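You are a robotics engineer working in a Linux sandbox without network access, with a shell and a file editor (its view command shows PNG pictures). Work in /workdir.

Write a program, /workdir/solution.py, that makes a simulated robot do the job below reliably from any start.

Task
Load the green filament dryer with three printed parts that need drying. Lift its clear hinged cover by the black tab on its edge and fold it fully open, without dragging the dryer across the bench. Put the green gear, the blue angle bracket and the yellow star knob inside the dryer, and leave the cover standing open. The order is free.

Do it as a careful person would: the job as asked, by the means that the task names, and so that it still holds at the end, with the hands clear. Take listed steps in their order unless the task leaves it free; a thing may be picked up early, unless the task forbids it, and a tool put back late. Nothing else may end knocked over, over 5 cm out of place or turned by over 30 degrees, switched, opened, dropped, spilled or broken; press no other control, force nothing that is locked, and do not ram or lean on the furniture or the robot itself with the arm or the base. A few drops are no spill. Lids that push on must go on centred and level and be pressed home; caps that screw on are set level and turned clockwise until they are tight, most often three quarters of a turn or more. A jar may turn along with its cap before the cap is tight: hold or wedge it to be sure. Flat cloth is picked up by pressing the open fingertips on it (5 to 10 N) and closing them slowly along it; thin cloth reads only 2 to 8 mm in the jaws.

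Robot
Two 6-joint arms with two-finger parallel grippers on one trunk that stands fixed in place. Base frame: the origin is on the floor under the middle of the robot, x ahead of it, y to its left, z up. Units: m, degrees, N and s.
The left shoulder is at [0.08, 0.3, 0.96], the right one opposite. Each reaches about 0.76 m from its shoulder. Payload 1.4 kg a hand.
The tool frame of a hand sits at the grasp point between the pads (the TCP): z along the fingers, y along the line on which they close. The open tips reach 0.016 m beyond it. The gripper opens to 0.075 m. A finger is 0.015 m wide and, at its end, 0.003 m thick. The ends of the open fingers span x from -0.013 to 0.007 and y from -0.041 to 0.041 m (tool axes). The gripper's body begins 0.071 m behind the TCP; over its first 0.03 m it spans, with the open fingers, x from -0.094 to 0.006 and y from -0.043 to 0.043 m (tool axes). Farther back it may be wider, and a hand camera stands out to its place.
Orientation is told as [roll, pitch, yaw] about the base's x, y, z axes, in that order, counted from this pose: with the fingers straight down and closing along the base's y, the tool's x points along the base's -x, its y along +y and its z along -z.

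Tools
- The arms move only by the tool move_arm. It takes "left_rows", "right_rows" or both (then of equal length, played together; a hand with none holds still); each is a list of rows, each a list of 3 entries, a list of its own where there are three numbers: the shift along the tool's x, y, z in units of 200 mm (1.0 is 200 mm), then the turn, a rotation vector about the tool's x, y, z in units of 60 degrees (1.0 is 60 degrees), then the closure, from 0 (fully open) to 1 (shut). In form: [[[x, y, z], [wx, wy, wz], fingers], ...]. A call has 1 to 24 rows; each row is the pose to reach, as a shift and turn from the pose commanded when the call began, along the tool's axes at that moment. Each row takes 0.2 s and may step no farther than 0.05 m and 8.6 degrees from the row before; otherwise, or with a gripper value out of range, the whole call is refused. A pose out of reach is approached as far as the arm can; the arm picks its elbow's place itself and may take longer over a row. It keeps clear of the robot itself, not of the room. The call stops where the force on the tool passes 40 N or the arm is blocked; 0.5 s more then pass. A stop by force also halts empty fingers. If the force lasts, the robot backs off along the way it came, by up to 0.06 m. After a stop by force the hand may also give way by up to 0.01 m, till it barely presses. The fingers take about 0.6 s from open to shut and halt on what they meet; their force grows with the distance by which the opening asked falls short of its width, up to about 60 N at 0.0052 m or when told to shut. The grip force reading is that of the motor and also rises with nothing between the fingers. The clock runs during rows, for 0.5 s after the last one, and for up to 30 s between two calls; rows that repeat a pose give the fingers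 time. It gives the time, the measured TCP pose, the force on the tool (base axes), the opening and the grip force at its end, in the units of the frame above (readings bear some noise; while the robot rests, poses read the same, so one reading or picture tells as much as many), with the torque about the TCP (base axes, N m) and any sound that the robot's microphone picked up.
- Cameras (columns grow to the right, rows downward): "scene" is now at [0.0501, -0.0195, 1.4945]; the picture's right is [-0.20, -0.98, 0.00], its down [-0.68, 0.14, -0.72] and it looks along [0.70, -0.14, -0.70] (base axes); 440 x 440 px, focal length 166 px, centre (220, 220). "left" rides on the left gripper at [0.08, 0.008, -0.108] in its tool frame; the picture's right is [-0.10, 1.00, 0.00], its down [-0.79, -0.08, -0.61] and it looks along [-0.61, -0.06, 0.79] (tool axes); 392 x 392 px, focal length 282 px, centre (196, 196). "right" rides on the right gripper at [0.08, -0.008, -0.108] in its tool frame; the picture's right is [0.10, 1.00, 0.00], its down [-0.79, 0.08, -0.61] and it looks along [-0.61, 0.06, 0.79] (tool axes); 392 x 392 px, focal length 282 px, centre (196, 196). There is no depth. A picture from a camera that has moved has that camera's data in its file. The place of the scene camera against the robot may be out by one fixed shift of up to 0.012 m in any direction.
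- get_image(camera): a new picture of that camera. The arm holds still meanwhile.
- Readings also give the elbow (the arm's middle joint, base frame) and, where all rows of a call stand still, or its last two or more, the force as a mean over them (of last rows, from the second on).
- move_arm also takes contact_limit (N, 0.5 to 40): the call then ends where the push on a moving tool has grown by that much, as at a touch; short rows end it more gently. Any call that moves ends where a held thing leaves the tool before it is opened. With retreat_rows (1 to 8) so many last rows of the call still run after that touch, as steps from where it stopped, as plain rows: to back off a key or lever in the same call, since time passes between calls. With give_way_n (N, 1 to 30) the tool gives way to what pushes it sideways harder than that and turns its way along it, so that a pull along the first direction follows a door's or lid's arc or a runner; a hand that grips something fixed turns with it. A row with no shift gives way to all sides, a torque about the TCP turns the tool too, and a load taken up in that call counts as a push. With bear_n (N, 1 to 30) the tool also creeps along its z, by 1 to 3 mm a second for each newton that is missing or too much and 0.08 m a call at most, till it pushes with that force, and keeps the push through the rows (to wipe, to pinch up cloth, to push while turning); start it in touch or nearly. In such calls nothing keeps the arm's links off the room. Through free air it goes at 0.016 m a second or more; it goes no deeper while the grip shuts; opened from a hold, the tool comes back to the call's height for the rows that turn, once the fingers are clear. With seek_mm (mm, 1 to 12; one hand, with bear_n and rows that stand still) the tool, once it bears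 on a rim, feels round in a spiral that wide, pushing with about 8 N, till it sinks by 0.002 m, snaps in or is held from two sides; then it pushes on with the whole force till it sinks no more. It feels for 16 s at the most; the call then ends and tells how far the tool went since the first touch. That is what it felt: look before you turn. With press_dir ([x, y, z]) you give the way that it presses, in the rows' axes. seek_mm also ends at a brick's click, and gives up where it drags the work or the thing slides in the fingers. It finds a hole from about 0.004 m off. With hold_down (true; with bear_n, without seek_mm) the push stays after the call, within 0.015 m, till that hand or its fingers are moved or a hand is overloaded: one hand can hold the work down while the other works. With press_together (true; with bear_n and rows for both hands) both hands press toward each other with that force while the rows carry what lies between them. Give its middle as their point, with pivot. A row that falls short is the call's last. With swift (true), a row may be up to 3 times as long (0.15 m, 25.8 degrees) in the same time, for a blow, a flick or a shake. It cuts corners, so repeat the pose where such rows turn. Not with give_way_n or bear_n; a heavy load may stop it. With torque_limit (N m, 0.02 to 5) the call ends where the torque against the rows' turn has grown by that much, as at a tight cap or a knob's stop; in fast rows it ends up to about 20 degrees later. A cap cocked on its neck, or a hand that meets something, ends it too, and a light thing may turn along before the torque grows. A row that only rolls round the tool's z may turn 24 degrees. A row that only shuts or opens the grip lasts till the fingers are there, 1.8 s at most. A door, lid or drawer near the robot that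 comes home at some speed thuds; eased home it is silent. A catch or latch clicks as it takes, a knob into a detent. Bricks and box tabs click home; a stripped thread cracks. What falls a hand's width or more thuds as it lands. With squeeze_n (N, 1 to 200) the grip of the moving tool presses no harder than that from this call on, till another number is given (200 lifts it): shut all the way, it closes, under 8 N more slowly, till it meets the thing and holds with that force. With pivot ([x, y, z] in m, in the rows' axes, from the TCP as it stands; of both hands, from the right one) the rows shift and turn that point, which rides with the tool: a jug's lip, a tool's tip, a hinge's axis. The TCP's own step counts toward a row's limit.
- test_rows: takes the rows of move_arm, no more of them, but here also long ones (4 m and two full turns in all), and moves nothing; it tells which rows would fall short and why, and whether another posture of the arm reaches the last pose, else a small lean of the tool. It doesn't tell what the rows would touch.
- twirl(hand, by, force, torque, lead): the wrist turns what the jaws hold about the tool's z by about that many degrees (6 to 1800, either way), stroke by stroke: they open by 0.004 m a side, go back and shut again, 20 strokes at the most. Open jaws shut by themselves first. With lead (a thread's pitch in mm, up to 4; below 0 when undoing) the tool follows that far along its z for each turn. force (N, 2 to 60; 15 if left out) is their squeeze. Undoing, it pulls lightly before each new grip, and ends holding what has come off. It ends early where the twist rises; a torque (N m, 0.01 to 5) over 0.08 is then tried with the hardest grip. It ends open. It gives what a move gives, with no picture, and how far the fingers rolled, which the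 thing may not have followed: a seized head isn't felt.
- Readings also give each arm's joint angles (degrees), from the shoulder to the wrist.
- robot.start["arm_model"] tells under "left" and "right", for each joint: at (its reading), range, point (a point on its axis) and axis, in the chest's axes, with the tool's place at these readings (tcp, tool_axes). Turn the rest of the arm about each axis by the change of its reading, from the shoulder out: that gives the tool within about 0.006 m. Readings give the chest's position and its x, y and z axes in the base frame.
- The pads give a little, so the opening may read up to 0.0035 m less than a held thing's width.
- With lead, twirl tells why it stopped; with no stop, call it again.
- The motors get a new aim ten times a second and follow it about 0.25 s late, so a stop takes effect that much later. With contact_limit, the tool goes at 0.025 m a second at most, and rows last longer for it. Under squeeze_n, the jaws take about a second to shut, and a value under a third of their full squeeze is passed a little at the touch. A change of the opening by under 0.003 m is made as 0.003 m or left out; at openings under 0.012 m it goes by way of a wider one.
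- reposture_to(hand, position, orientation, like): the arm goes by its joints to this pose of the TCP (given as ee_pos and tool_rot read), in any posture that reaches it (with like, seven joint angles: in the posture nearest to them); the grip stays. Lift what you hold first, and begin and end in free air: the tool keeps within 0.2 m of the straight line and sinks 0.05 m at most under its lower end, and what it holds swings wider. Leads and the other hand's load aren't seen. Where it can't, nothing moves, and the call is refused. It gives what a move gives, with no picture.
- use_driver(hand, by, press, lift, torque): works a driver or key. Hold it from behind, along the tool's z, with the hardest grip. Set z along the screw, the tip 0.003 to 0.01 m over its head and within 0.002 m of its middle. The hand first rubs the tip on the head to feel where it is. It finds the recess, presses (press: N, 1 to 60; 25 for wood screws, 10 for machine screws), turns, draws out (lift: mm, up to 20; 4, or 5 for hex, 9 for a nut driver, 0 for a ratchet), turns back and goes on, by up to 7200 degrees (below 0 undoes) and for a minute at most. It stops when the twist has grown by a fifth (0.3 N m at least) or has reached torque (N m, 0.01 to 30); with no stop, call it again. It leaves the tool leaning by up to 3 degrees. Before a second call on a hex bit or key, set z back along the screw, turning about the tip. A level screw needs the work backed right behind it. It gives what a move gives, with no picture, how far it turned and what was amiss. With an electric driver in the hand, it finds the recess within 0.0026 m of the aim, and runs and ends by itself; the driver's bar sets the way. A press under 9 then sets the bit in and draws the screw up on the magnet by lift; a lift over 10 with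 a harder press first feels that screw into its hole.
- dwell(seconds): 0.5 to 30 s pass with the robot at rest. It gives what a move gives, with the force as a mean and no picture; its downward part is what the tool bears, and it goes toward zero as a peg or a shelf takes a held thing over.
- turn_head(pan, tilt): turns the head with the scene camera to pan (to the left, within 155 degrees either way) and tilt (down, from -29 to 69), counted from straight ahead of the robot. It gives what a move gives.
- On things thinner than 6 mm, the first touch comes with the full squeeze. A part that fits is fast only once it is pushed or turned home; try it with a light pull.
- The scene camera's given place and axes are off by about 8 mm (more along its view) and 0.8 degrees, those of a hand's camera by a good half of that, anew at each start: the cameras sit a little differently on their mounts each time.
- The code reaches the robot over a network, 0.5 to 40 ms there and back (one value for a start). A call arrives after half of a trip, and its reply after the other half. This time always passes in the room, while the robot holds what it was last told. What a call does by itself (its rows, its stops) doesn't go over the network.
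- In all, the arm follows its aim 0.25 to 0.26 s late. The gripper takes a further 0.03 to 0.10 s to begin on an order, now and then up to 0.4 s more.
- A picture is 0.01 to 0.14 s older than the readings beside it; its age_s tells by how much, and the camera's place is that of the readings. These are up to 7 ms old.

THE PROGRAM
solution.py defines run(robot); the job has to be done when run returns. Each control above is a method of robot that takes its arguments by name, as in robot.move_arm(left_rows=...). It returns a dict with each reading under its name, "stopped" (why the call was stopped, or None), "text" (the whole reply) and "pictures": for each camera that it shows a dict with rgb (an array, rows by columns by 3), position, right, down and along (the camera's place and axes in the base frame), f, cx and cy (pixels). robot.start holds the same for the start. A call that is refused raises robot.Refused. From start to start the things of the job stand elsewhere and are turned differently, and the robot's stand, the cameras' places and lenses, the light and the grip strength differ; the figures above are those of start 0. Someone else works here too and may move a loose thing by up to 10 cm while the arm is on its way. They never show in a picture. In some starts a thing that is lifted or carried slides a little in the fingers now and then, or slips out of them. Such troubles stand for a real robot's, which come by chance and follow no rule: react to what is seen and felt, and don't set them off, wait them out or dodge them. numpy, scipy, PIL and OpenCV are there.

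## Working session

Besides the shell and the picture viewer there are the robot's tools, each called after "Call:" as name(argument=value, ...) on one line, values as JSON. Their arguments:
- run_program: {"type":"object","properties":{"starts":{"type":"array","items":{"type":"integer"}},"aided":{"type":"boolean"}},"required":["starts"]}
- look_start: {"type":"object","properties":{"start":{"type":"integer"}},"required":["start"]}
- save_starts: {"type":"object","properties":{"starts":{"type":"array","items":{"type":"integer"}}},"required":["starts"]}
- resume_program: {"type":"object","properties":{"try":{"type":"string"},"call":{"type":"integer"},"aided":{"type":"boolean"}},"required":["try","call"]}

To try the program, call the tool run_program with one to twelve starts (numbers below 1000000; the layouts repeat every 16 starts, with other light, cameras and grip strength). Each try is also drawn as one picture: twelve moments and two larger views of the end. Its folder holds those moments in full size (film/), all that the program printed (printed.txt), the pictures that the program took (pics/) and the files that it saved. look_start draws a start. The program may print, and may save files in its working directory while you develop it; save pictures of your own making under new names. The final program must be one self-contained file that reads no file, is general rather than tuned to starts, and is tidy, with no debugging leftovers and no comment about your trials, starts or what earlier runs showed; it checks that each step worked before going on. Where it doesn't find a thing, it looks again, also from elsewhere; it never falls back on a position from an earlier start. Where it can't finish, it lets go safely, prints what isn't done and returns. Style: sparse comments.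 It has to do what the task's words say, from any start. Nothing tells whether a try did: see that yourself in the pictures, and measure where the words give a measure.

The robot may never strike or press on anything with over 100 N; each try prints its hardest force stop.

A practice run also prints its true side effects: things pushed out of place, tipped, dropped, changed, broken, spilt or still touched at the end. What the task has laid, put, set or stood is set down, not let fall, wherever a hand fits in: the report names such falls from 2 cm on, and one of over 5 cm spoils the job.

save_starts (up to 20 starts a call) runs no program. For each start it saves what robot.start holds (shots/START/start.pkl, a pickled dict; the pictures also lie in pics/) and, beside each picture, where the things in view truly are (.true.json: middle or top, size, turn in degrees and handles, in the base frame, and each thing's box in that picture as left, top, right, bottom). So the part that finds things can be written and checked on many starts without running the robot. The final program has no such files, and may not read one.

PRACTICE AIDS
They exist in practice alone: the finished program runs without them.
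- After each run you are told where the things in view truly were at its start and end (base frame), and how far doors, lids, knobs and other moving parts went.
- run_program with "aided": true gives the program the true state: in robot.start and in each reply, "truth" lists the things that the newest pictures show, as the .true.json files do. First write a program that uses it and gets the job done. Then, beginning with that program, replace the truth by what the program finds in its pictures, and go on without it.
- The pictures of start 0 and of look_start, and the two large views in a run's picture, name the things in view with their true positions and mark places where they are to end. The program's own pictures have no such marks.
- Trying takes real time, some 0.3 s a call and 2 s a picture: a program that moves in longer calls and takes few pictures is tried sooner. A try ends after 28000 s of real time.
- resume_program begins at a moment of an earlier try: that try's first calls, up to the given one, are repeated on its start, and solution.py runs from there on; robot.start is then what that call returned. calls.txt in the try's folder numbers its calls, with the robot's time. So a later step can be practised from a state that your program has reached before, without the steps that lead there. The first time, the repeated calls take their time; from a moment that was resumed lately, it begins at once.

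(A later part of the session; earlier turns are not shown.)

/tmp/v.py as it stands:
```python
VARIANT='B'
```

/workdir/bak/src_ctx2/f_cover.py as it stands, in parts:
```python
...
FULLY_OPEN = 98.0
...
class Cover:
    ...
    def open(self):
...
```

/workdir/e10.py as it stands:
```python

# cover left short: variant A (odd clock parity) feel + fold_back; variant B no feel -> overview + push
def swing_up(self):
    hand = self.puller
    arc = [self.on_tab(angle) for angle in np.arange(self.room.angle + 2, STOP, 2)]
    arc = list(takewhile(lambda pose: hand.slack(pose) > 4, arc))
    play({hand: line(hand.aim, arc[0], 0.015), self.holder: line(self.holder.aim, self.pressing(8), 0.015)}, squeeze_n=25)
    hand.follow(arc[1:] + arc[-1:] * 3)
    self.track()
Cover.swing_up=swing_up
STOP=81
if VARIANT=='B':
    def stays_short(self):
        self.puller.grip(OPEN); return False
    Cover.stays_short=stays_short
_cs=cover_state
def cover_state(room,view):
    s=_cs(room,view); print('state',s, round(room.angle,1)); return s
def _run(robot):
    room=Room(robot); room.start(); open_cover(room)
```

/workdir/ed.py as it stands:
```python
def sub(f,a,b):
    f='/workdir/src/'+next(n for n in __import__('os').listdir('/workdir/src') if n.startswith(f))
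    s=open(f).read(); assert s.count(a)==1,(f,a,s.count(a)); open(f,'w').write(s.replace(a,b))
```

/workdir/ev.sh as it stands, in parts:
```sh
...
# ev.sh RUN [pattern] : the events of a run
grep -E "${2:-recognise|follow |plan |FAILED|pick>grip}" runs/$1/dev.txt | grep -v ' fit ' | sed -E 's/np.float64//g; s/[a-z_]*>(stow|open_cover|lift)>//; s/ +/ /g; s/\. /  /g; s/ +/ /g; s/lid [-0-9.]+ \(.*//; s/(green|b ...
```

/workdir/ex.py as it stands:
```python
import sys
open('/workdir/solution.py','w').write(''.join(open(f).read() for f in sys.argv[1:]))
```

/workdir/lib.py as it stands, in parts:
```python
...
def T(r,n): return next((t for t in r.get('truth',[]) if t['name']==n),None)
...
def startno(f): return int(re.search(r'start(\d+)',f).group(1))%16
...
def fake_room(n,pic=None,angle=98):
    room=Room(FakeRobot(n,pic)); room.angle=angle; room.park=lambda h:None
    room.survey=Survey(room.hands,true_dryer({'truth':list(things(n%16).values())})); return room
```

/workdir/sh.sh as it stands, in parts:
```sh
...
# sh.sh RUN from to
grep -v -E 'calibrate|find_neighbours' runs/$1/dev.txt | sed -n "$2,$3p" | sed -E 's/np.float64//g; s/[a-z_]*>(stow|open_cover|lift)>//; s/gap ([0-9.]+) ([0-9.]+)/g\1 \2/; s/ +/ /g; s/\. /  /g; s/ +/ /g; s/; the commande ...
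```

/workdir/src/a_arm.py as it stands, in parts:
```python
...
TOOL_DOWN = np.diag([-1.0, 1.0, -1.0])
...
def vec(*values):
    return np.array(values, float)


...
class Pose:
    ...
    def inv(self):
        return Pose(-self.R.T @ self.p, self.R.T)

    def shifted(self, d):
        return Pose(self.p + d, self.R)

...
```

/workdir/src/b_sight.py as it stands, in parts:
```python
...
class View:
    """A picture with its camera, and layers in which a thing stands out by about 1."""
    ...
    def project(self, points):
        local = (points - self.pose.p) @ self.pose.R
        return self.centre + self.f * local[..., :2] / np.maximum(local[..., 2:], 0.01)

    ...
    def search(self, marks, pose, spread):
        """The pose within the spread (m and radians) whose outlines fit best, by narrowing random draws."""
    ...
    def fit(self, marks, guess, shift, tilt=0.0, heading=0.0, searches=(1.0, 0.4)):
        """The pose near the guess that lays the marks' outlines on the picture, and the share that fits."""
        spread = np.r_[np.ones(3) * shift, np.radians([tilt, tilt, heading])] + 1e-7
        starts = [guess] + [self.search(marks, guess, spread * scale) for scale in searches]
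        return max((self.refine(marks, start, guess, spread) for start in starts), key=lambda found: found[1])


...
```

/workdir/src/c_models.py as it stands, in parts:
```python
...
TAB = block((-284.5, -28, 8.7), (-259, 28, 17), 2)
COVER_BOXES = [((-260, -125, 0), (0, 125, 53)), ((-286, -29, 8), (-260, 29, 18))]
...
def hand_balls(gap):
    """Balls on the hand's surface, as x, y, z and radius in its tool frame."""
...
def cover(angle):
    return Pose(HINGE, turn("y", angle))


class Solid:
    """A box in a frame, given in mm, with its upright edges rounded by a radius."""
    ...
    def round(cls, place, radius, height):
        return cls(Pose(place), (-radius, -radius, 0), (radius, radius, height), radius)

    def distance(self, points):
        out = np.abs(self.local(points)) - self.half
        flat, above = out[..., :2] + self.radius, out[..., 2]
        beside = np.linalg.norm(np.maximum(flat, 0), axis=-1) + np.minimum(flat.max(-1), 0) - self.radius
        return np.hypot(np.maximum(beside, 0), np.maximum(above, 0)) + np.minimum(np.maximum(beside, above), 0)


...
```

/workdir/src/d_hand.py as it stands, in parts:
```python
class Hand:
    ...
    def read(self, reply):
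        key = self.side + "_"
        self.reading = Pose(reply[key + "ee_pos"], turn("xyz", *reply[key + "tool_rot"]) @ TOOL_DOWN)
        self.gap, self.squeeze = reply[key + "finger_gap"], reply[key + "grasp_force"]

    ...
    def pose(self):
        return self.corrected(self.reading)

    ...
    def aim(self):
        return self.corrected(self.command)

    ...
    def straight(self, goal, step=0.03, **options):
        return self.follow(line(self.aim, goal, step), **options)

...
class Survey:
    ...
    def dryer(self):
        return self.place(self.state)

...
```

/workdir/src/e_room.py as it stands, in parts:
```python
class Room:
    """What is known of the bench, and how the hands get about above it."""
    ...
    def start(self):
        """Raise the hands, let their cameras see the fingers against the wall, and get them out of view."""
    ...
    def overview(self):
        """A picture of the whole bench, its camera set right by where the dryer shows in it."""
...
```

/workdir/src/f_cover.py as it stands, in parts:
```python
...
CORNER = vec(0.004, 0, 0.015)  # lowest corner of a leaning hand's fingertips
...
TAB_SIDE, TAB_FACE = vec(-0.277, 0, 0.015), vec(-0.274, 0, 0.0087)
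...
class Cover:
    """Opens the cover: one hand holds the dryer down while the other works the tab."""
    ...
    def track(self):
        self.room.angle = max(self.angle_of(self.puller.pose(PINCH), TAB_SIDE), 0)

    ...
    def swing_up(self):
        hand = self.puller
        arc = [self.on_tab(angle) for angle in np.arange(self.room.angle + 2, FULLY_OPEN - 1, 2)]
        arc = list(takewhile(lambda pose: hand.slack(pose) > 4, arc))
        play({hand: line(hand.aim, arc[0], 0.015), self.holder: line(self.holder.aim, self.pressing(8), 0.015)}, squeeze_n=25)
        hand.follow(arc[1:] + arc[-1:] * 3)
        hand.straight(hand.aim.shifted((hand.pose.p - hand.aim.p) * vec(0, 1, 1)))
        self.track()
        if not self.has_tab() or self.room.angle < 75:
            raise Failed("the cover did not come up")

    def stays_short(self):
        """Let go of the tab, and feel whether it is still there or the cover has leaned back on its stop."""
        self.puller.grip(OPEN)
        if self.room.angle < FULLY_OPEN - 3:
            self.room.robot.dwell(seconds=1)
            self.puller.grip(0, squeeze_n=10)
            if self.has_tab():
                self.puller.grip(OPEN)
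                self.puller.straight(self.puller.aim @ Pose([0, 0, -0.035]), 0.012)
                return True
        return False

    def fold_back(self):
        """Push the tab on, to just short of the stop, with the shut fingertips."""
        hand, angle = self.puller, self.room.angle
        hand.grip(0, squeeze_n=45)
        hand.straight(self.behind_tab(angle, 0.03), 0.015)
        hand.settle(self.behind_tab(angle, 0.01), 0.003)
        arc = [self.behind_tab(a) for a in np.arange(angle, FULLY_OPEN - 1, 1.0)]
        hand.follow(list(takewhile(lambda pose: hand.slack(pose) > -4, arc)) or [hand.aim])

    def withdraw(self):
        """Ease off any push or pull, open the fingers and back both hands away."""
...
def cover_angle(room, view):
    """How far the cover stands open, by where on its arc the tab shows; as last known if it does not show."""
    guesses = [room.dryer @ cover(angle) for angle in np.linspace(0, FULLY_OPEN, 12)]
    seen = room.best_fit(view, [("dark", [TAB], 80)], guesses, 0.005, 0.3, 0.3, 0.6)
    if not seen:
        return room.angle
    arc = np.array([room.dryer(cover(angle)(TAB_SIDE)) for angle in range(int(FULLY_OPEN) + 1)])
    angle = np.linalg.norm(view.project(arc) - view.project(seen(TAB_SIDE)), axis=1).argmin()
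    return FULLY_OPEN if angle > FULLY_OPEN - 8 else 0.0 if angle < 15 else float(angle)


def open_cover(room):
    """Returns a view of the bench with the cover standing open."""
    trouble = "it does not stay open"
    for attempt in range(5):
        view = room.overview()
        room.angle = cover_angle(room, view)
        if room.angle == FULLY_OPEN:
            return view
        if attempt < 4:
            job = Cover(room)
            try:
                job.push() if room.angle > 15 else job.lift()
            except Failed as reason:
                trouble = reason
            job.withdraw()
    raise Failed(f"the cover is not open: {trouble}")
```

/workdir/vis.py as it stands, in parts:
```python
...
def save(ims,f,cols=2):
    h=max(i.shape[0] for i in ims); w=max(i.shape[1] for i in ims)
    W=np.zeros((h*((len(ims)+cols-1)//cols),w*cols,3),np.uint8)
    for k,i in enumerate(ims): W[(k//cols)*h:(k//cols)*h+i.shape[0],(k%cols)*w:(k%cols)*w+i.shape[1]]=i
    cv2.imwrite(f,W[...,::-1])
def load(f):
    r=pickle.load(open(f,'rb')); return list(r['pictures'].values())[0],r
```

```bash
cd /workdir; cat > /tmp/e.py <<'EOF'
from ed import sub
s=open('src/f_cover.py').read()
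i=s.index('    guesses = [room.dryer @ cover(angle) for'); j=s.index('def open_cover')
s=s[:i]+'''    arc = view.project(np.array([room.dryer(cover(angle)(TAB_SIDE)) for angle in range(99)]))
    for guess, low, high in ((FULLY_OPEN, 91, 98), (0, 0, 3), (80, 62, 90), (68, 62, 90)):
        seen, share = view.fit([("dark", [TAB], 80)], room.dryer @ cover(guess), 0.008, 0.3, 0.3, [1])
        angle = np.linalg.norm(arc - view.project(seen(TAB_SIDE)), axis=1).argmin()
        if share > 0.7 and low <= angle <= high:
            return guess if guess in (0, FULLY_OPEN) else angle
    return room.angle


'''+s[j:]
open('src/f_cover.py','w').write(s)
sub('f','''                self.puller.straight(self.puller.aim @ Pose([0, 0, -0.035]), 0.012)
                return True
        return False
''','''                self.puller.straight(self.puller.aim @ Pose([0, 0, -0.035]), 0.012)
                return True
        self.room.angle = FULLY_OPEN
        return False
''')
sub('f','''arc)) or [hand.aim])
''','''arc)) or [hand.aim])
        self.room.angle = FULLY_OPEN
''')
EOF
python3 /tmp/e.py; cat > t11.py <<'EOF'
from lib import *
import time,sys
fs=[f for f in sorted(glob.glob('runs/01[5-9]*/p*_scene.pkl')+glob.glob('runs/02*/p*_scene.pkl'))]
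for f in fs[int(sys.argv[1])::2]:
    d=pickle.load(open(f,'rb')); lid=T(d,'filament dryer lid')
    if not lid: continue
    n=startno(f); room=fake_room(n,d['pictures']['scene'],0); room.find_neighbours=lambda v:None
    room.views=lambda:[View(d['pictures']['scene'])]
    view=room.overview(); room.angle=-50
    a=cover_angle(room,view)
    print('ok' if abs(a-lid['now'])<3.1 else f"{f} {lid['now']} {a}",flush=True)
EOF
export OMP_NUM_THREADS=1; (python3 t11.py 0 > /tmp/a0 & python3 t11.py 1 > /tmp/a1; wait); cat /tmp/a0 /tmp/a1 | sort | uniq -c; grep -E "cover_state|overview>best" runs/019_start5/dev.txt | sed -E 's/ +/ /g' | cut -c1-170
```

```text
     76 ok
      1 runs/021_start1/p011_scene.pkl 79.0 0
      1 runs/021_start8/p011_scene.pkl 71.7 0
      1 runs/021_start8/p014_scene.pkl 71.7 0
      1 runs/021_start8/p017_scene.pkl 71.7 0
      1 runs/021_start8/p020_scene.pkl 71.7 0
 fit 9 load_parts>open_cover>overview>best_fit olive share 0.38 at [ 0.5273 -0.3241 0.8707] moved [33.8 23.2 20.5] [-0.1 -0. -0.4]
 fit 10 load_parts>open_cover>overview>best_fit olive share 0.36 at [0.5718 0.6203 0.8659] moved [12.6 4.8 15.7] [-0. 0.2 5.2]
 fit 11 load_parts>open_cover>overview>best_fit olive share 0.87 at [ 0.3707 -0.0176 0.8585] moved [-8.8 -0.1 8.3] [-0. -0.3 -2.8]
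 fit 12 load_parts>open_cover>overview>best_fit olive share 0.27 at [ 0.527 -0.6739 0.8747] moved [16.8 -5.9 24.6] [-0. 0.1 -2.2]
 fit 20 load_parts>open_cover>cover_state dark share 0.26 at [ 0.6568 -0.0317 0.8868] moved [-17.5 0.6 -33.2] [-0. -0.1 0. ]
 fit 21 load_parts>open_cover>cover_state dark share 1.00 at [ 0.6731 -0.0317 0.9194] moved [-1.3 0.6 -0.6] [-0. -0.1 -0. ]
 fit 27 load_parts>open_cover>overview>best_fit olive share 0.97 at [ 0.3718 -0.0178 0.8566] moved [-18.6 -12.4 6.6] [-0. -0.2 0.3]
 fit 28 load_parts>open_cover>overview>best_fit olive share 0.40 at [ 0.5275 -0.324 0.8705] moved [33.5 24. 20.4] [-0. -0. 0.]
 fit 29 load_parts>open_cover>overview>best_fit olive share 0.35 at [0.5719 0.6215 0.8656] moved [12.7 5.4 15.5] [-0. 0.1 4.8]
 fit 30 load_parts>open_cover>overview>best_fit olive share 0.97 at [ 0.3714 -0.018 0.8571] moved [-8.1 -0.4 7. ] [-0. -0.1 -2.8]
 fit 31 load_parts>open_cover>overview>best_fit olive share 0.21 at [ 0.5226 -0.6665 0.8636] moved [12.7 0.4 13.5] [-0.1 -0. -1.8]
 fit 32 load_parts>open_cover>overview>best_fit olive share 0.24 at [ 0.6832 -0.7081 0.7997] moved [-64.3 -5.8 -50.5] [-0.1 -0.1 0.2]
 fit 40 load_parts>open_cover>cover_state dark share 0.96 at [ 0.7005 -0.0202 0.9229] moved [6.6 1.7 2.9] [-0. 0. 0.]
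 fit 117 load_parts>open_cover>overview>best_fit olive share 0.97 at [ 0.3719 -0.0177 0.8563] moved [-18.5 -12.3 6.3] [-0. -0.2 0.3]
 fit 118 load_parts>open_cover>overview>best_fit olive share 0.40 at [ 0.5276 -0.3238 0.8704] moved [33.6 24. 20.3] [-0. -0. 0.1]
 fit 119 load_parts>open_cover>overview>best_fit olive share 0.35 at [0.5723 0.6207 0.8653] moved [12.4 5. 15.1] [-0. 0.2 5.2]
 fit 120 load_parts>open_cover>overview>best_fit olive share 0.97 at [ 0.3715 -0.0178 0.8569] moved [-8. -0.4 6.8] [-0. -0.1 -2.8]
 fit 121 load_parts>open_cover>overview>best_fit olive share 0.27 at [ 0.5271 -0.6738 0.8735] moved [16.9 -5.8 23.3] [ 0. 0.1 -2.6]
 fit 122 load_parts>open_cover>overview>best_fit olive share 0.24 at [ 0.6826 -0.7067 0.8004] moved [-63.7 -5.9 -49.7] [-0.1 -0.1 0.1]
 fit 130 load_parts>open_cover>cover_state dark share 0.99 at [ 0.7006 -0.0199 0.9231] moved [6.6 1.9 3.1] [-0. 0. 0.]
```

```bash
cd /workdir; cat > /tmp/e.py <<'EOF'
from ed import sub
sub('f','((FULLY_OPEN, 91, 98), (0, 0, 3), (80, 62, 90), (68, 62, 90))','((FULLY_OPEN, 91, 98), (80, 62, 90), (68, 62, 90), (0, 0, 3))')
sub('f','room.dryer @ cover(guess), 0.008, 0.3, 0.3, [1])','room.dryer @ cover(guess), 0.004 + guess / 16000, 0.3, 0.3, [1])')
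EOF
python3 /tmp/e.py; sed -i "s#glob.glob('runs/02\*/p\*_scene.pkl'))\]#glob.glob('runs/02*/p*_scene.pkl')+glob.glob('runs/01[0-4]*/p*_scene.pkl'))]#" t11.py
export OMP_NUM_THREADS=1; (python3 t11.py 0 > /tmp/a0 & python3 t11.py 1 > /tmp/a1; wait); cat /tmp/a0 /tmp/a1 | sort | uniq -c; python3 ex.py src/*.py dev.py /tmp/v.py e10.py; sed -i 's/^_cs=cover_state/_cs=cover_angle/; s/^def cover_state/def cover_angle/; s/print(.state.,s, round(room.angle,1))/print("angle",s, round(room.angle,1))/' e10.py; python3 - <<'EOF'
s=open('/workdir/e10.py').read()
s=s.replace("    self.track()\nCover","    hand.straight(hand.aim.shifted((hand.pose.p - hand.aim.p) * vec(0, 1, 1)))\n    self.track()\nCover")
s=s.replace("def _run(robot):\n    room=Room(robot); room.start(); open_cover(room)","def _run(robot):\n    room=Room(robot); room.start()\n    try: open_cover(room)\n    except Failed: pass")
open('/workdir/e10.py','w').write(s)
EOF
python3 ex.py src/*.py dev.py /tmp/v.py e10.py
```

```text
     88 ok
```

Call:
run_program(starts=[7,8,4], aided=true)

```text
start 7: the program ran to its end; ended at 111 s after 63 calls; force stops 0; side effects: none; picture: runs/022_start7/film.png
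truly, at the start (base frame, m): filament dryer lid middle [0.581, -0.004, 0.955], turned to -0.0 degrees (shut 0.0, open 98.0); plastic gear middle [0.45, -0.223, 0.858], turned 92.0 degrees; filament dryer well top [0.586, -0.005, 0.88], turned -97.0 degrees; yellow knob middle [0.607, 0.217, 0.867], turned 154.0 degrees; filament dryer middle [0.564, -0.002, 0.885], turned -97.0 degrees; plywood blank middle [0.404, -0.31, 0.853], turned -91.0 degrees; plywood blank middle [0.404, -0.422, 0.853], turned -87.0 degrees; laser engraver switch middle [0.478, -0.23, 0.905], turned to -7.0 degrees (shut -7.0, open 7.0); filament spool middle [0.469, 0.405, 0.882], turned 157.0 degrees; filament dryer switch middle [0.417, 0.106, 0.882], turned to -7.0 degrees (shut -7.0, open 7.0); filament dryer heat dial middle [0.393, -0.066, 0.878], turned to 0.0 degrees (shut 0.0, open 120.0); plywood blank middle [0.404, -0.534, 0.853], turned -93.0 degrees; filament printer stop key middle [0.576, 0.452, 0.88], slid to -0.0 (shut 0.0, open 0.002); laser engraver lid middle [0.707, -0.41, 0.987], turned to 0.0 degrees (shut 0.0, open 88.0)
truly, at the end (base frame, m): filament dryer lid middle [0.768, -0.027, 1.051], turned to 98.0 degrees (shut 0.0, open 98.0); plastic gear middle [0.45, -0.223, 0.858], turned 92.0 degrees; filament dryer well top [0.586, -0.005, 0.88], turned -97.0 degrees; plastic bracket middle [0.433, 0.187, 0.868], turned -171.0 degrees; yellow knob middle [0.607, 0.217, 0.867], turned 154.0 degrees; filament dryer middle [0.564, -0.002, 0.885], turned -97.0 degrees; plywood blank middle [0.404, -0.534, 0.853], turned -93.0 degrees; plywood blank middle [0.404, -0.422, 0.853], turned -87.0 degrees; laser engraver stop key middle [0.481, -0.52, 0.905],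 slid to -0.0 (shut 0.0, open 0.002); laser engraver start key middle [0.481, -0.47, 0.905], slid to -0.0 (shut 0.0, open 0.002); filament spool middle [0.469, 0.405, 0.882], turned 157.0 degrees; plywood blank middle [0.404, -0.31, 0.853], turned -91.0 degrees; filament printer stop key middle [0.576, 0.452, 0.88], slid to -0.0 (shut 0.0, open 0.002); laser engraver switch middle [0.478, -0.23, 0.905], turned to -7.0 degrees (shut -7.0, open 7.0)
truly, parts that move: filament dryer lid turns from 0 (shut) to 98 (open) degrees: -0 at the start, -0 to 98 on the way, 98 at the end; laser engraver switch turns from -7 (shut) to 7 (open) degrees: -7 at the start, -7 to -7 on the way, -7 at the end; filament dryer switch turns from -7 (shut) to 7 (open) degrees: -7 at the start, -7 to -7 on the way, -7 at the end; filament dryer heat dial turns from 0 (shut) to 120 (open) degrees: 0 at the start, 0 to 0 on the way, 0 at the end; filament printer stop key slides from 0 (shut) to 2 (open) mm: -0 at the start, -0 to -0 on the way, -0 at the end; laser engraver lid turns from 0 (shut) to 88 (open) degrees: 0 at the start, 0 to 0 on the way, 0 at the end; laser engraver start key slides from 0 (shut) to 2 (open) mm: -0 at the start, -0 to -0 on the way, -0 at the end; laser engraver stop key slides from 0 (shut) to 2 (open) mm: -0 at the start, -0 to -0 on the way, -0 at the end
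angle 0 0.0
angle 80 78.8
angle 98.0 98.0
calls 63 pics 12 clock 111.3

start 8: the program ran to its end; ended at 109 s after 59 calls; force stops 0; side effects: none; picture: runs/022_start8/film.png
truly, at the start (base frame, m): filament dryer lid middle [0.57, 0.0, 0.955], turned to -0.0 degrees (shut 0.0, open 98.0); plastic gear middle [0.452, -0.207, 0.858], turned 10.0 degrees; plastic bracket middle [0.371, 0.19, 0.868], turned 156.0 degrees; yellow knob middle [0.604, 0.176, 0.867], turned -48.0 degrees; filament dryer middle [0.553, 0.0, 0.885], turned -90.0 degrees; plywood blank middle [0.404, -0.31, 0.853], turned -91.0 degrees; plywood blank middle [0.404, -0.422, 0.853], turned -87.0 degrees; filament spool middle [0.469, 0.405, 0.882], turned 157.0 degrees; filament dryer switch middle [0.394, 0.09, 0.882], turned to -7.0 degrees (shut -7.0, open 7.0); filament dryer heat dial middle [0.391, -0.084, 0.878], turned to 0.0 degrees (shut 0.0, open 120.0); plywood blank middle [0.404, -0.534, 0.853], turned -93.0 degrees; laser engraver lid middle [0.707, -0.41, 0.987], turned to 0.0 degrees (shut 0.0, open 88.0)
truly, at the end (base frame, m): filament dryer lid middle [0.759, -0.001, 1.051], turned to 98.0 degrees (shut 0.0, open 98.0); plastic gear middle [0.452, -0.207, 0.858], turned 10.0 degrees; filament dryer well top [0.575, 0.0, 0.88], turned -90.0 degrees; plastic bracket middle [0.371, 0.19, 0.868], turned 156.0 degrees; yellow knob middle [0.604, 0.176, 0.867], turned -48.0 degrees; filament dryer middle [0.553, 0.0, 0.885], turned -90.0 degrees; plywood blank middle [0.404, -0.534, 0.853], turned -93.0 degrees; filament spool middle [0.469, 0.405, 0.882], turned 157.0 degrees; plywood blank middle [0.404, -0.422, 0.853], turned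 -87.0 degrees; laser engraver stop key middle [0.481, -0.52, 0.905], slid to -0.0 (shut 0.0, open 0.002); laser engraver start key middle [0.481, -0.47, 0.905], slid to -0.0 (shut 0.0, open 0.002); plywood blank middle [0.404, -0.31, 0.853], turned -91.0 degrees
truly, parts that move: filament dryer lid turns from 0 (shut) to 98 (open) degrees: -0 at the start, -0 to 98 on the way, 98 at the end; filament dryer switch turns from -7 (shut) to 7 (open) degrees: -7 at the start, -7 to -7 on the way, -7 at the end; filament dryer heat dial turns from 0 (shut) to 120 (open) degrees: 0 at the start, 0 to 0 on the way, 0 at the end; laser engraver lid turns from 0 (shut) to 88 (open) degrees: 0 at the start, 0 to 0 on the way, 0 at the end; laser engraver switch turns from -7 (shut) to 7 (open) degrees: -7 at the start, -7 to -7 on the way, -7 at the end; laser engraver start key slides from 0 (shut) to 2 (open) mm: -0 at the start, -0 to -0 on the way, -0 at the end; laser engraver stop key slides from 0 (shut) to 2 (open) mm: -0 at the start, -0 to -0 on the way, -0 at the end; filament printer bed slides from -85 (shut) to 15 (open) mm: 0 at the start, 0 to 0 on the way, 0 at the end
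angle 0 0.0
angle 79 79.8
angle 98.0 98.0
calls 59 pics 12 clock 108.8

start 4: the program ran to its end; ended at 209 s after 118 calls; force stops 0; side effects: none; picture: runs/022_start4/film.png
truly, at the start (base frame, m): filament dryer lid middle [0.52, -0.05, 0.955], turned to -0.0 degrees (shut 0.0, open 98.0); plastic gear middle [0.38, -0.25, 0.858], turned -172.0 degrees; filament dryer well top [0.525, -0.05, 0.88], turned -90.0 degrees; plastic bracket middle [0.332, 0.12, 0.868], turned -2.0 degrees; yellow knob middle [0.542, 0.178, 0.867], turned -144.0 degrees; filament dryer middle [0.503, -0.05, 0.885], turned -90.0 degrees; plywood blank middle [0.354, -0.36, 0.853], turned -91.0 degrees; laser engraver switch middle [0.428, -0.28, 0.905], turned to -7.0 degrees (shut -7.0, open 7.0); filament spool middle [0.419, 0.355, 0.882], turned 157.0 degrees; filament dryer heat dial middle [0.341, -0.134, 0.878], turned to 0.0 degrees (shut 0.0, open 120.0); plywood blank middle [0.354, -0.472, 0.853], turned -87.0 degrees; filament dryer switch middle [0.344, 0.04, 0.882], turned to -7.0 degrees (shut -7.0, open 7.0); plywood blank middle [0.354, -0.584, 0.853], turned -93.0 degrees; filament printer bed middle [0.629, 0.53, 0.928], slid to 0.0 (shut -0.085, open 0.015); filament dryer plug middle [0.77, -0.05, 0.871], turned -90.0 degrees; laser engraver lid middle [0.657, -0.46, 0.987], turned to 0.0 degrees (shut 0.0, open 88.0)
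truly, at the end (base frame, m): filament dryer lid middle [0.524, -0.051, 0.961], turned to 2.5 degrees (shut 0.0, open 98.0); plastic gear middle [0.38, -0.25, 0.858], turned -172.0 degrees; filament dryer well top [0.528, -0.051, 0.88], turned -90.0 degrees; plastic bracket middle [0.332, 0.12, 0.868], turned -2.0 degrees; yellow knob middle [0.542, 0.178, 0.867], turned -144.0 degrees; filament dryer middle [0.505, -0.051, 0.885], turned -90.0 degrees; plywood blank middle [0.354, -0.472, 0.853], turned -87.0 degrees; plywood blank middle [0.354, -0.584, 0.853], turned -93.0 degrees; laser engraver start key middle [0.431, -0.52, 0.905], slid to -0.0 (shut 0.0, open 0.002); laser engraver stop key middle [0.431, -0.57, 0.905], slid to -0.0 (shut 0.0, open 0.002); plywood blank middle [0.354, -0.36, 0.853], turned -91.0 degrees; filament spool middle [0.419, 0.355, 0.882], turned 157.0 degrees; laser engraver switch middle [0.428, -0.28, 0.905], turned to -7.0 degrees (shut -7.0, open 7.0); filament printer switch middle [0.523, 0.665, 0.874], turned to -7.0 degrees (shut -7.0, open 7.0); filament dryer heat dial middle [0.343, -0.135, 0.878], turned to 0.0 degrees (shut 0.0, open 120.0); filament printer bed middle [0.629, 0.53, 0.928], slid to 0.0 (shut -0.085, open 0.015)
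truly, parts that move: filament dryer lid turns from 0 (shut) to 98 (open) degrees: -0 at the start, -0 to 18.8 on the way, 2.5 at the end; laser engraver switch turns from -7 (shut) to 7 (open) degrees: -7 at the start, -7 to -7 on the way, -7 at the end; filament dryer heat dial turns from 0 (shut) to 120 (open) degrees: 0 at the start, 0 to 0 on the way, 0 at the end; filament dryer switch turns from -7 (shut) to 7 (open) degrees: -7 at the start, -7 to -7 on the way, -7 at the end; filament printer bed slides from -85 (shut) to 15 (open) mm: 0 at the start, 0 to 0 on the way, 0 at the end; laser engraver lid turns from 0 (shut) to 88 (open) degrees: 0 at the start, 0 to 0 on the way, 0 at the end; filament printer print head slides from -90 (shut) to 90 (open) mm: 0 at the start, 0 to 0 on the way, 0 at the end; filament printer switch turns from -7 (shut) to 7 (open) degrees: -7 at the start, -7 to -7 on the way, -7 at the end
angle 0 0.0
angle 0 40.2
F: the dryer is not where it was
angle 0 0
F: the dryer is not where it was
angle 0 0
F: the dryer is not where it was
angle 0 0
F: the cover is not open: the dryer is not where it was
calls 118 pics 26 clock 208.9
```

```bash
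cd /workdir; grep -n -v -E 'calibrate|find_neighbours|find_spool|overview>best' runs/022_start4/dev.txt | sed -E 's/np.float64//g; s/_run>open_cover>//; s/[a-z_]*>(stow|open_cover|lift)>//; s/gap ([0-9.]+) ([0-9.]+)/g\1 \2/; s/ +/ /g; s/\. /  /g; s/ +/ /g; s/; the commanded pose is now the measured one//; s/, 0.885\]/]/' | cut -c1-200 | sed -n 22,92p
```

```text
44:17 l 27.3 lift>hold_down>settle>shift [0.374 0.052 0.942] e [-0 -2 2.] F [-0 -1 3.] g0.0 41.1 lid -0.0 ([0.503, -0.05], -90.0, 0)
45:18 l 28.4 lift>hold_down>shift [0.375 0.051 0.938] e [ 2 -2 12.] F [-3 2 4.] g0.0 41.4 lid -0.0 ([0.503, -0.05], -90.0, 0)
46:19 l 29.6 lift>hold_down [0.376 0.052 0.937] e [ 7 -11 25.] F [-4 1 7.] g0.0 41.8 lid -0.0 ([0.503, -0.05], -90.0, 0)
47:20 r 34.0 lift>take_tab>face_dryer>travel [ 0.309 -0.072 0.984] e [-2 0 4.] F [ 0 -0 1.] g0.0749 0.0 lid -0.0 ([0.503, -0.05], -90.0, 0)
48: fit 29 take_tab>face_dryer>sight_dryer olive share 0.83 at [ 0.3554 -0.0345 0.8563] moved [-5.6 17.6 6.3] [ 2.8 0 -1.9]
49: survey True [-1.1 0.2 0.5 -0 -0.5 3.3] [ 0.359 -0.0505 -0.4444]
50:22 r 35.9 lift>take_tab>swing [ 0.346 -0.052 0.956] e [-2 -2 -1.] F [-3 -3 -1.] g0.0749 0.1 lid -0.0 ([0.503, -0.05], -90.0, 0)
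51: fit 30 lift>take_tab>sight_dryer olive share 0.83 at [ 0.3589 -0.0521 0.8509] moved [-0.1 -1.7 0.9] [ 0 -0.4 -0.5]
52: survey True [-1.1 0.3 0.5 0.1 -0.3 3.4] [ 0.3582 -0.0509 -0.5561]
53:24 r 37.5 lift>take_tab>settle>shift [ 0.364 -0.051 0.948] e [-3 -1 0.] F [-2 -2 -0.] g0.0749 0.0 lid -0.0 ([0.503, -0.05], -90.0, 0)
54: fit 31 lift>take_tab>sight_dryer olive share 0.87 at [ 0.3578 -0.0524 0.8503] moved [-0.4 -1.5 0.3] [-0.1 -0.4 -0.3]
55: survey True [-1.1 0.3 0.4 0.2 -0.2 3.3] [ 0.3575 -0.0513 -0.6465]
56:26 r 39.2 lift>take_tab>settle>shift [ 0.376 -0.053 0.94 ] e [-3 -2 0.] F [-4 -5 -2.] g0.0749 0.1 lid -0.0 ([0.503, -0.05], -90.0, 0)
57:27 r 40.7 lift>take_tab>grip [ 0.378 -0.053 0.941] e [-2 -2 1.] F [-1 2 2.] g0.056 43.4 lid -0.0 ([0.503, -0.05], -90.0, 0)
58:28 r 42.1 lift>unlatch [ 0.377 -0.051 0.943] e [ -9 -7 -21.] F [ 6 7 -4.] g0.056 43.4 lid 0.1 ([0.503, -0.05], -90.0, 0)
59:28 l 42.1 lift>unlatch [0.373 0.052 0.937] e [ 7 -15 32.] F [-5 2 10.] g0.0 41.4 lid 0.1 ([0.503, -0.05], -90.0, 0)
60:29 r 42.8 lift>unlatch [ 0.377 -0.051 0.943] e [-10 -8 -28.] F [ 3 2 -7.] g0.056 43.2 lid 0.1 ([0.503, -0.05], -90.0, 0)
61:29 l 42.8 lift>unlatch [0.373 0.052 0.936] e [ 10 -19 38.] F [-7 4 12.] g0.0 41.4 lid 0.1 ([0.503, -0.05], -90.0, 0)
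62:30 r 43.5 lift>unlatch [ 0.378 -0.052 0.944] e [-10 -10 -34.] F [ 5 7 -9.] g0.056 42.7 lid 0.1 ([0.503, -0.05], -90.0, 0)
63:30 l 43.5 lift>unlatch [0.373 0.052 0.936] e [ 12 -24 45.] F [-6 3 14.] g0.0 41.3 lid 0.1 ([0.503, -0.05], -90.0, 0)
64:31 r 44.3 lift>unlatch [ 0.377 -0.052 0.944] e [-12 -11 -40.] F [ 6 3 -10.] g0.056 42.7 lid 0.2 ([0.503, -0.05], -90.0, 0)
65:31 l 44.3 lift>unlatch [0.373 0.052 0.936] e [ 15 -28 51.] F [-9 4 16.] g0.0 41.6 lid 0.2 ([0.503, -0.05], -90.0, 0)
66:32 r 45.0 lift>unlatch [ 0.377 -0.052 0.944] e [-13 -12 -46.] F [ 4 6 -11.] g0.056 43.4 lid 0.2 ([0.503, -0.05], -90.0, 0)
67:32 l 45.0 lift>unlatch [0.373 0.053 0.935] e [ 18 -33 56.] F [-8 3 18.] g0.0 41.3 lid 0.2 ([0.503, -0.05], -90.0, 0)
68:33 r 45.8 lift>unlatch [ 0.38 -0.052 0.971] e [-11 -14 -25.] F [ 1 -1 -5.] g0.056 42.7 lid 6.0 ([0.503, -0.05], -90.0, 0)
69:33 l 45.8 lift>unlatch [0.373 0.053 0.934] e [ 22 -38 62.] F [-8 3 20.] g0.0 41.5 lid 6.0 ([0.503, -0.05], -90.0, 0)
70:34 r 47.0 lift>swing_up [ 0.383 -0.053 0.983] e [ 0 -1 2.] F [-2 -2 -2.] g0.0556 26.5 lid 8.8 ([0.503, -0.05], -90.0, 0)
71:34 l 47.0 lift>swing_up [0.373 0.052 0.937] e [ 10 -19 39.] F [-6 4 12.] g0.0 41.9 lid 8.8 ([0.503, -0.05], -90.0, 0)
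72:35 r 51.9 lift>swing_up [ 0.451 -0.054 1.113] e [0 0 0.] F [-0 0 -2.] g0.0161 0.1 stopped in row 17 (right hand): the held thing left the tool lid 18.8 ([0.505, -0.051], -90.0, 0)
73:36 r 52.7 lift>swing_up [ 0.451 -0.054 1.113] e [-0 0 0.] F [2 2 2.] g0.0 0.0 lid 18.5 ([0.505, -0.051], -90.0, 0)
74:37 r 54.0 lift>stays_short>grip [ 0.451 -0.054 1.113] e [-0 0 0.] F [-0 0 -0.] g0.0749 0.1 lid 18.4 ([0.505, -0.051], -90.0, 0)
75:38 r 55.0 withdraw>grip [ 0.451 -0.054 1.113] e [-0 0 0.] F [1 1 0.] g0.0749 0.1 lid 18.4 ([0.505, -0.051], -90.0, 0)
76:39 r 55.9 withdraw [ 0.451 -0.054 1.123] e [-0 0 -0.] F [-2 -2 -2.] g0.0749 0.0 lid 18.4 ([0.505, -0.051], -90.0, 0)
77:40 r 57.2 withdraw [ 0.4 -0.051 1.136] e [4 2 0.] F [3 2 2.] g0.0749 0.0 lid 18.4 ([0.505, -0.051], -90.0, 0)
78:41 l 58.6 withdraw [0.387 0.042 0.969] e [ 14 -10 32.] F [-0 0 -4.] g0.0 41.5 lid 2.5 ([0.505, -0.051], -90.0, 0)
79:42 l 59.5 withdraw [0.387 0.042 0.979] e [15 -9 33.] F [-2 2 -4.] g0.0 41.5 lid 2.5 ([0.505, -0.051], -90.0, 0)
80:43 l 61.1 withdraw [0.33 0.041 1.025] e [ 12 -11 33.] F [ 3 -1 0.] g0.0 41.7 lid 2.5 ([0.505, -0.051], -90.0, 0)
81:44 l 66.1 overview>park>travel [0.205 0.514 1.028] e [ 5 -6 -22.] F [-0 -3 -3.] g0.0749 0.2 lid 2.5 ([0.505, -0.051], -90.0, 0)
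82:45 r 70.9 overview>park>travel [ 0.198 -0.518 1.048] e [-2 2 -2.] F [-1 5 -4.] g0.0749 0.1 lid 2.5 ([0.505, -0.051], -90.0, 0)
99: neighbours [ 0.433 -0.461 0.85 ] [0.423 0.357 0.85 ]
100: fit 48 cover_angle>cover_angle dark share 0.35 at [ 0.642 -0.0518 0.8841] moved [-19.4 2.9 -35.9] [-0 -0.1 0 ]
101: fit 49 cover_angle>cover_angle dark share 0.35 at [ 0.6596 -0.0523 0.9164] moved [-1.8 2.4 -3.6] [-0 -0 0.]
102: fit 50 cover_angle>cover_angle dark share 0.37 at [ 0.6386 -0.0545 0.8877] moved [-22.9 0.2 -32.3] [-0 -0.2 0 ]
103: fit 51 cover_angle>cover_angle dark share 0.98 at [ 0.6656 -0.0549 0.923 ] moved [ 4.1 -0.1 3 ] [0 0.1 0 ]
104:48 l 82.0 lift>hold_down>face_dryer>travel [ 0.315 -0.041 1.022] e [ 7 -10 42.] F [ 1 -4 3.] g0.0749 0.1 lid 2.5 ([0.505, -0.051], -90.0, 0)
105: fit 52 hold_down>face_dryer>sight_dryer olive share 0.63 at [ 0.3609 -0.0487 0.8525] moved [3.5 2.5 2.5] [0.4 0.2 0.7]
106: survey True [ 0.2 -0.3 0.2 -0.4 -0.9 0.5] [ 0.3582 -0.0526 -0.5191]
107:50 l 84.3 lift>hold_down>swing [0.339 0.042 1.013] e [ 10 -11 34.] F [ 1 -2 2.] g0.0749 0.1 lid 2.5 ([0.505, -0.051], -90.0, 0)
108: fit 53 lift>hold_down>sight_dryer olive share 0.49 at [ 0.3601 -0.0537 0.8495] moved [ 1.9 -1.1 -0.5] [ 0.4 -0.1 0.4]
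109: survey True [ 0.2 -0.4 0.2 -0.4 -1 0.5] [ 0.3584 -0.0532 -0.5004]
110:52 l 87.8 lift>hold_down>swing [0.381 0.04 1.004] e [ 10 -11 40.] F [-5 2 -3.] g0.0269 0.1 lid 2.5 ([0.505, -0.051], -90.0, 0)
111:53 l 89.4 lift>hold_down>settle>shift [0.381 0.045 0.95 ] e [ 20 -17 45.] F [-2 1 -0.] g0.0 10.7 lid 2.5 ([0.505, -0.051], -90.0, 0)
112:54 l 90.3 lift>hold_down>settle>shift [0.373 0.05 0.938] e [ 22 -18 37.] F [ 4 -2 0.] g0.0 10.7 lid 2.5 ([0.505, -0.051], -90.0, 0)
113:55 l 91.0 lift>hold_down>settle>shift [0.37 0.051 0.946] e [ 22 -17 37.] F [ 4 -1 -1.] g0.0 10.4 lid 2.5 ([0.505, -0.051], -90.0, 0)
114:56 l 92.4 lift>hold_down>shift [0.372 0.05 0.938] e [ 23 -18 45.] F [0 0 1.] g0.0 10.8 lid 2.5 ([0.505, -0.051], -90.0, 0)
115:57 l 93.5 lift>hold_down [0.374 0.052 0.937] e [ 27 -24 54.] F [-1 -0 6.] g0.0 10.4 lid 2.5 ([0.505, -0.051], -90.0, 0)
116:58 r 97.9 lift>take_tab>face_dryer>travel [ 0.305 -0.069 0.985] e [-3 4 5.] F [ 1 -0 1.] g0.0749 0.1 lid 2.5 ([0.505, -0.051], -90.0, 0)
117: fit 54 take_tab>face_dryer>sight_dryer olive share 0.63 at [ 0.3597 -0.051 0.8508] moved [1.3 2.2 0.8] [ 0.3 -0.4 0.6]
118: survey True [-1.4 0.1 0.6 0.2 -0.1 3.6] [ 0.3582 -0.0535 -0.5211]
119:60 r 99.7 lift>take_tab>swing [ 0.344 -0.05 0.96 ] e [-4 3 3.] F [-1 -2 1.] g0.0749 0.1 lid 2.5 ([0.505, -0.051], -90.0, 0)
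120: fit 55 lift>take_tab>sight_dryer olive share 0.65 at [ 0.3663 -0.0502 0.845 ] moved [ 8.1 3.3 -5 ] [0.9 3.3 1.2]
121: survey False [-1.4 0.1 0.6 0.2 -0.1 3.6] [ 0.3582 -0.0535 -0.5211]
122:!! FAILED lift>take_tab>sight_dryer the dryer is not where it was
123:62 r 101.2 withdraw>grip [ 0.344 -0.05 0.96 ] e [-4 3 3.] F [-1 -1 1.] g0.0749 0.0 lid 2.5 ([0.505, -0.051], -90.0, 0)
124:63 r 102.2 withdraw [ 0.344 -0.051 0.963] e [-3 2 -4.] F [-2 -3 -4.] g0.0749 0.1 lid 2.5 ([0.505, -0.051], -90.0, 0)
125:64 r 103.7 withdraw [ 0.292 -0.054 1.005] e [-0 -1 -7.] F [ 1 -2 -2.] g0.0749 0.0 lid 2.5 ([0.505, -0.051], -90.0, 0)
126:65 l 105.6 withdraw [0.386 0.04 0.969] e [ 13 -11 32.] F [ 3 -2 -1.] g0.0 10.1 lid 2.5 ([0.505, -0.051], -90.0, 0)
127:66 l 106.5 withdraw [0.386 0.039 0.981] e [ 13 -13 34.] F [ 4 -1 -1.] g0.0 10.4 lid 2.5 ([0.505, -0.051], -90.0, 0)
128:67 l 108.0 withdraw [0.329 0.039 1.025] e [ 11 -12 33.] F [ 3 -1 0.] g0.0 10.4 lid 2.5 ([0.505, -0.051], -90.0, 0)
129:68 l 113.2 overview>park>travel [0.208 0.511 1.03 ] e [ 8 -9 -20.] F [ 0 -0 0.] g0.0749 0.0 lid 2.5 ([0.505, -0.051], -90.0, 0)
130:69 r 117.8 overview>park>travel [ 0.199 -0.523 1.049] e [-1 -3 -1.] F [ 2 0 -1.] g0.0749 0.1 lid 2.5 ([0.505, -0.051], -90.0, 0)
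```

View /workdir/runs/022_start4/film.png

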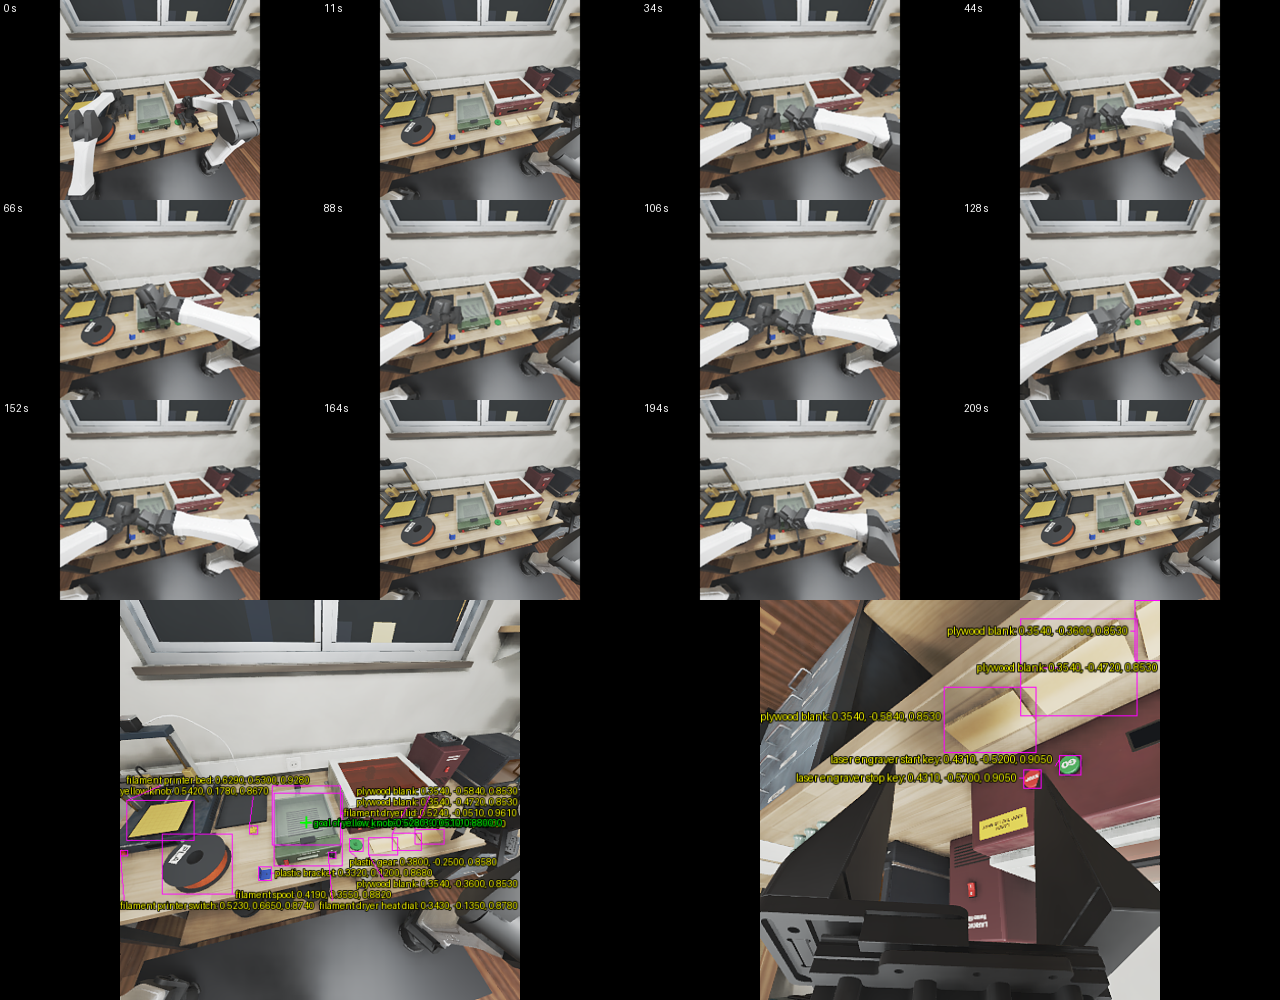

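```bash
cd /workdir; sed -n 30,42p runs/022_start4/calls.txt | cut -c1-220; cat > t13.py <<'EOF'
from lib import *
import sys
for r in sorted(glob.glob('runs/01[89]_*')+glob.glob('runs/02[12]_*')):
    n=startno(r); fs=sorted(glob.glob(r+'/p0*_*.pkl'))
    d=[pickle.load(open(f,'rb')) for f in fs[9:10]][0]
    room=fake_room(n,None,0); c=Cover(room); h=c.holder; h.read(d['state'])
    L=open(r+'/dev.txt').read().split('\n'); off=[l for l in L if 'survey' in l][1]
    h.offsets[:]=[float(x) for x in re.search(r'\[(.*?)\]',off).group(1).split()]
    p=room.dryer.inv()@h.pose; B=hand_balls(0.0); pts=h.pose(B[:,:3])
    cl=[(min((Solid(room.dryer@cover(a),*b).distance(pts)-B[:,3]).min() for b in COVER_BOXES),a) for a in range(0,60,2)]
    m,a=min(cl[3:]); k=(Solid(room.dryer@cover(a),*COVER_BOXES[0]).distance(pts)-B[:,3]).argmin()
    print(r[5:],h.side,(p(CORNER)*1000).round(),Rotation.from_matrix(p.R@TOOL_DOWN).as_euler('xyz',degrees=True).round(),'min %.3f at %d'%(m,a),(B[k]*1000).round(),'at0 %.3f'%cl[0][0])
EOF
python3 t13.py
```

```text
30 43.5 s move_arm
31 44.3 s move_arm
32 45.0 s move_arm
33 45.8 s move_arm
34 47.0 s move_arm
35 51.9 s move_arm
36 52.7 s move_arm
37 54.0 s move_arm
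38 55.0 s move_arm
39 55.9 s move_arm
40 57.2 s move_arm
41 58.6 s move_arm
42 59.5 s move_arm
018_start11 left [33. 97. 73.] [-15. -42. -16.] min -0.007 at 14 [-84.   3. -39.   0.] at0 -0.001
018_start2 left [ 9. 95. 73.] [-15. -42. -16.] min 0.014 at 10 [-84.   3. -39.   0.] at0 0.023
018_start8 right [ 12. -17.  62.] [ -2. -35.  -1.] min -0.005 at 14 [-94.   3. -46.   0.] at0 -0.001
018_start9 right [ 19. -96.  72.] [ 14. -42.  15.] min 0.004 at 10 [-84.  -3. -39.   0.] at0 0.014
019_start1 right [  25. -100.   72.] [ 15. -42.  14.] min 0.000 at 12 [-84.  -3. -39.   0.] at0 0.008
019_start10 right [ 34. -99.  73.] [ 14. -42.  15.] min -0.007 at 14 [-84.  -3. -39.   0.] at0 -0.001
019_start12 right [  20. -100.   74.] [ 14. -42.  15.] min 0.005 at 10 [-84.  -3. -39.   0.] at0 0.014
019_start13 right [  28. -102.   73.] [ 14. -42.  15.] min -0.003 at 12 [-84.  -3. -39.   0.] at0 0.005
019_start15 right [ 22. -95.  73.] [ 14. -42.  15.] min 0.003 at 12 [-84.  -3. -39.   0.] at0 0.011
019_start4 left [29. 97. 73.] [-14. -42. -14.] min -0.003 at 12 [-84.   3. -39.   0.] at0 0.004
019_start5 left [20. 98. 72.] [-14. -42. -15.] min 0.003 at 10 [-84.   3. -39.   0.] at0 0.012
019_start6 right [  3. -94.  72.] [ 14. -42.  15.] min 0.019 at 8 [-84.  -3. -39.   0.] at0 0.028
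021_start1 right [  24. -100.   71.] [ 14. -42.  15.] min 0.000 at 12 [-84.  -3. -39.   0.] at0 0.009
021_start4 left [29. 96. 74.] [-15. -42. -15.] min -0.004 at 12 [-84.   3. -39.   0.] at0 0.004
021_start7 left [26. 96. 72.] [-14. -42. -15.] min -0.000 at 12 [-84.   3. -39.   0.] at0 0.007
021_start8 right [ 12. -15.  61.] [ -2. -35.  -0.] min -0.005 at 14 [-94.   3. -46.   0.] at0 -0.002
022_start4 left [29. 96. 73.] [-15. -42. -15.] min -0.004 at 12 [-84.   3. -39.   0.] at0 0.004
022_start7 left [26. 96. 72.] [-15. -42. -15.] min -0.000 at 12 [-84.   3. -39.   0.] at0 0.007
022_start8 right [ 13. -16.  62.] [ -2. -35.  -1.] min -0.005 at 20 [-94.   3. -46.   0.] at0 -0.001
```

```bash
cd /workdir; ls runs/022_start4/film; python3 - <<'EOF'
from PIL import Image
import glob
fs=sorted(glob.glob('/workdir/runs/022_start4/film/*'))
ims=[Image.open(f).convert('RGB') for f in fs[3:5]]
print([i.size for i in ims])
W=Image.new('RGB',(1600,800))
for k,i in enumerate(ims):
    w,h=i.size; W.paste(i.crop((int(w*.25),int(h*.38),int(w*.65),int(h*.78))).resize((800,800),Image.BICUBIC),(800*k,0))
W.save('/workdir/pics/m.png')
EOF
```

```text
00_0s.png
01_11s.png
02_34s.png
03_44s.png
04_66s.png
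05_88s.png
06_106s.png
07_128s.png
08_152s.png
09_164s.png
10_194s.png
11_209s.png
[(640, 400), (640, 400)]
```

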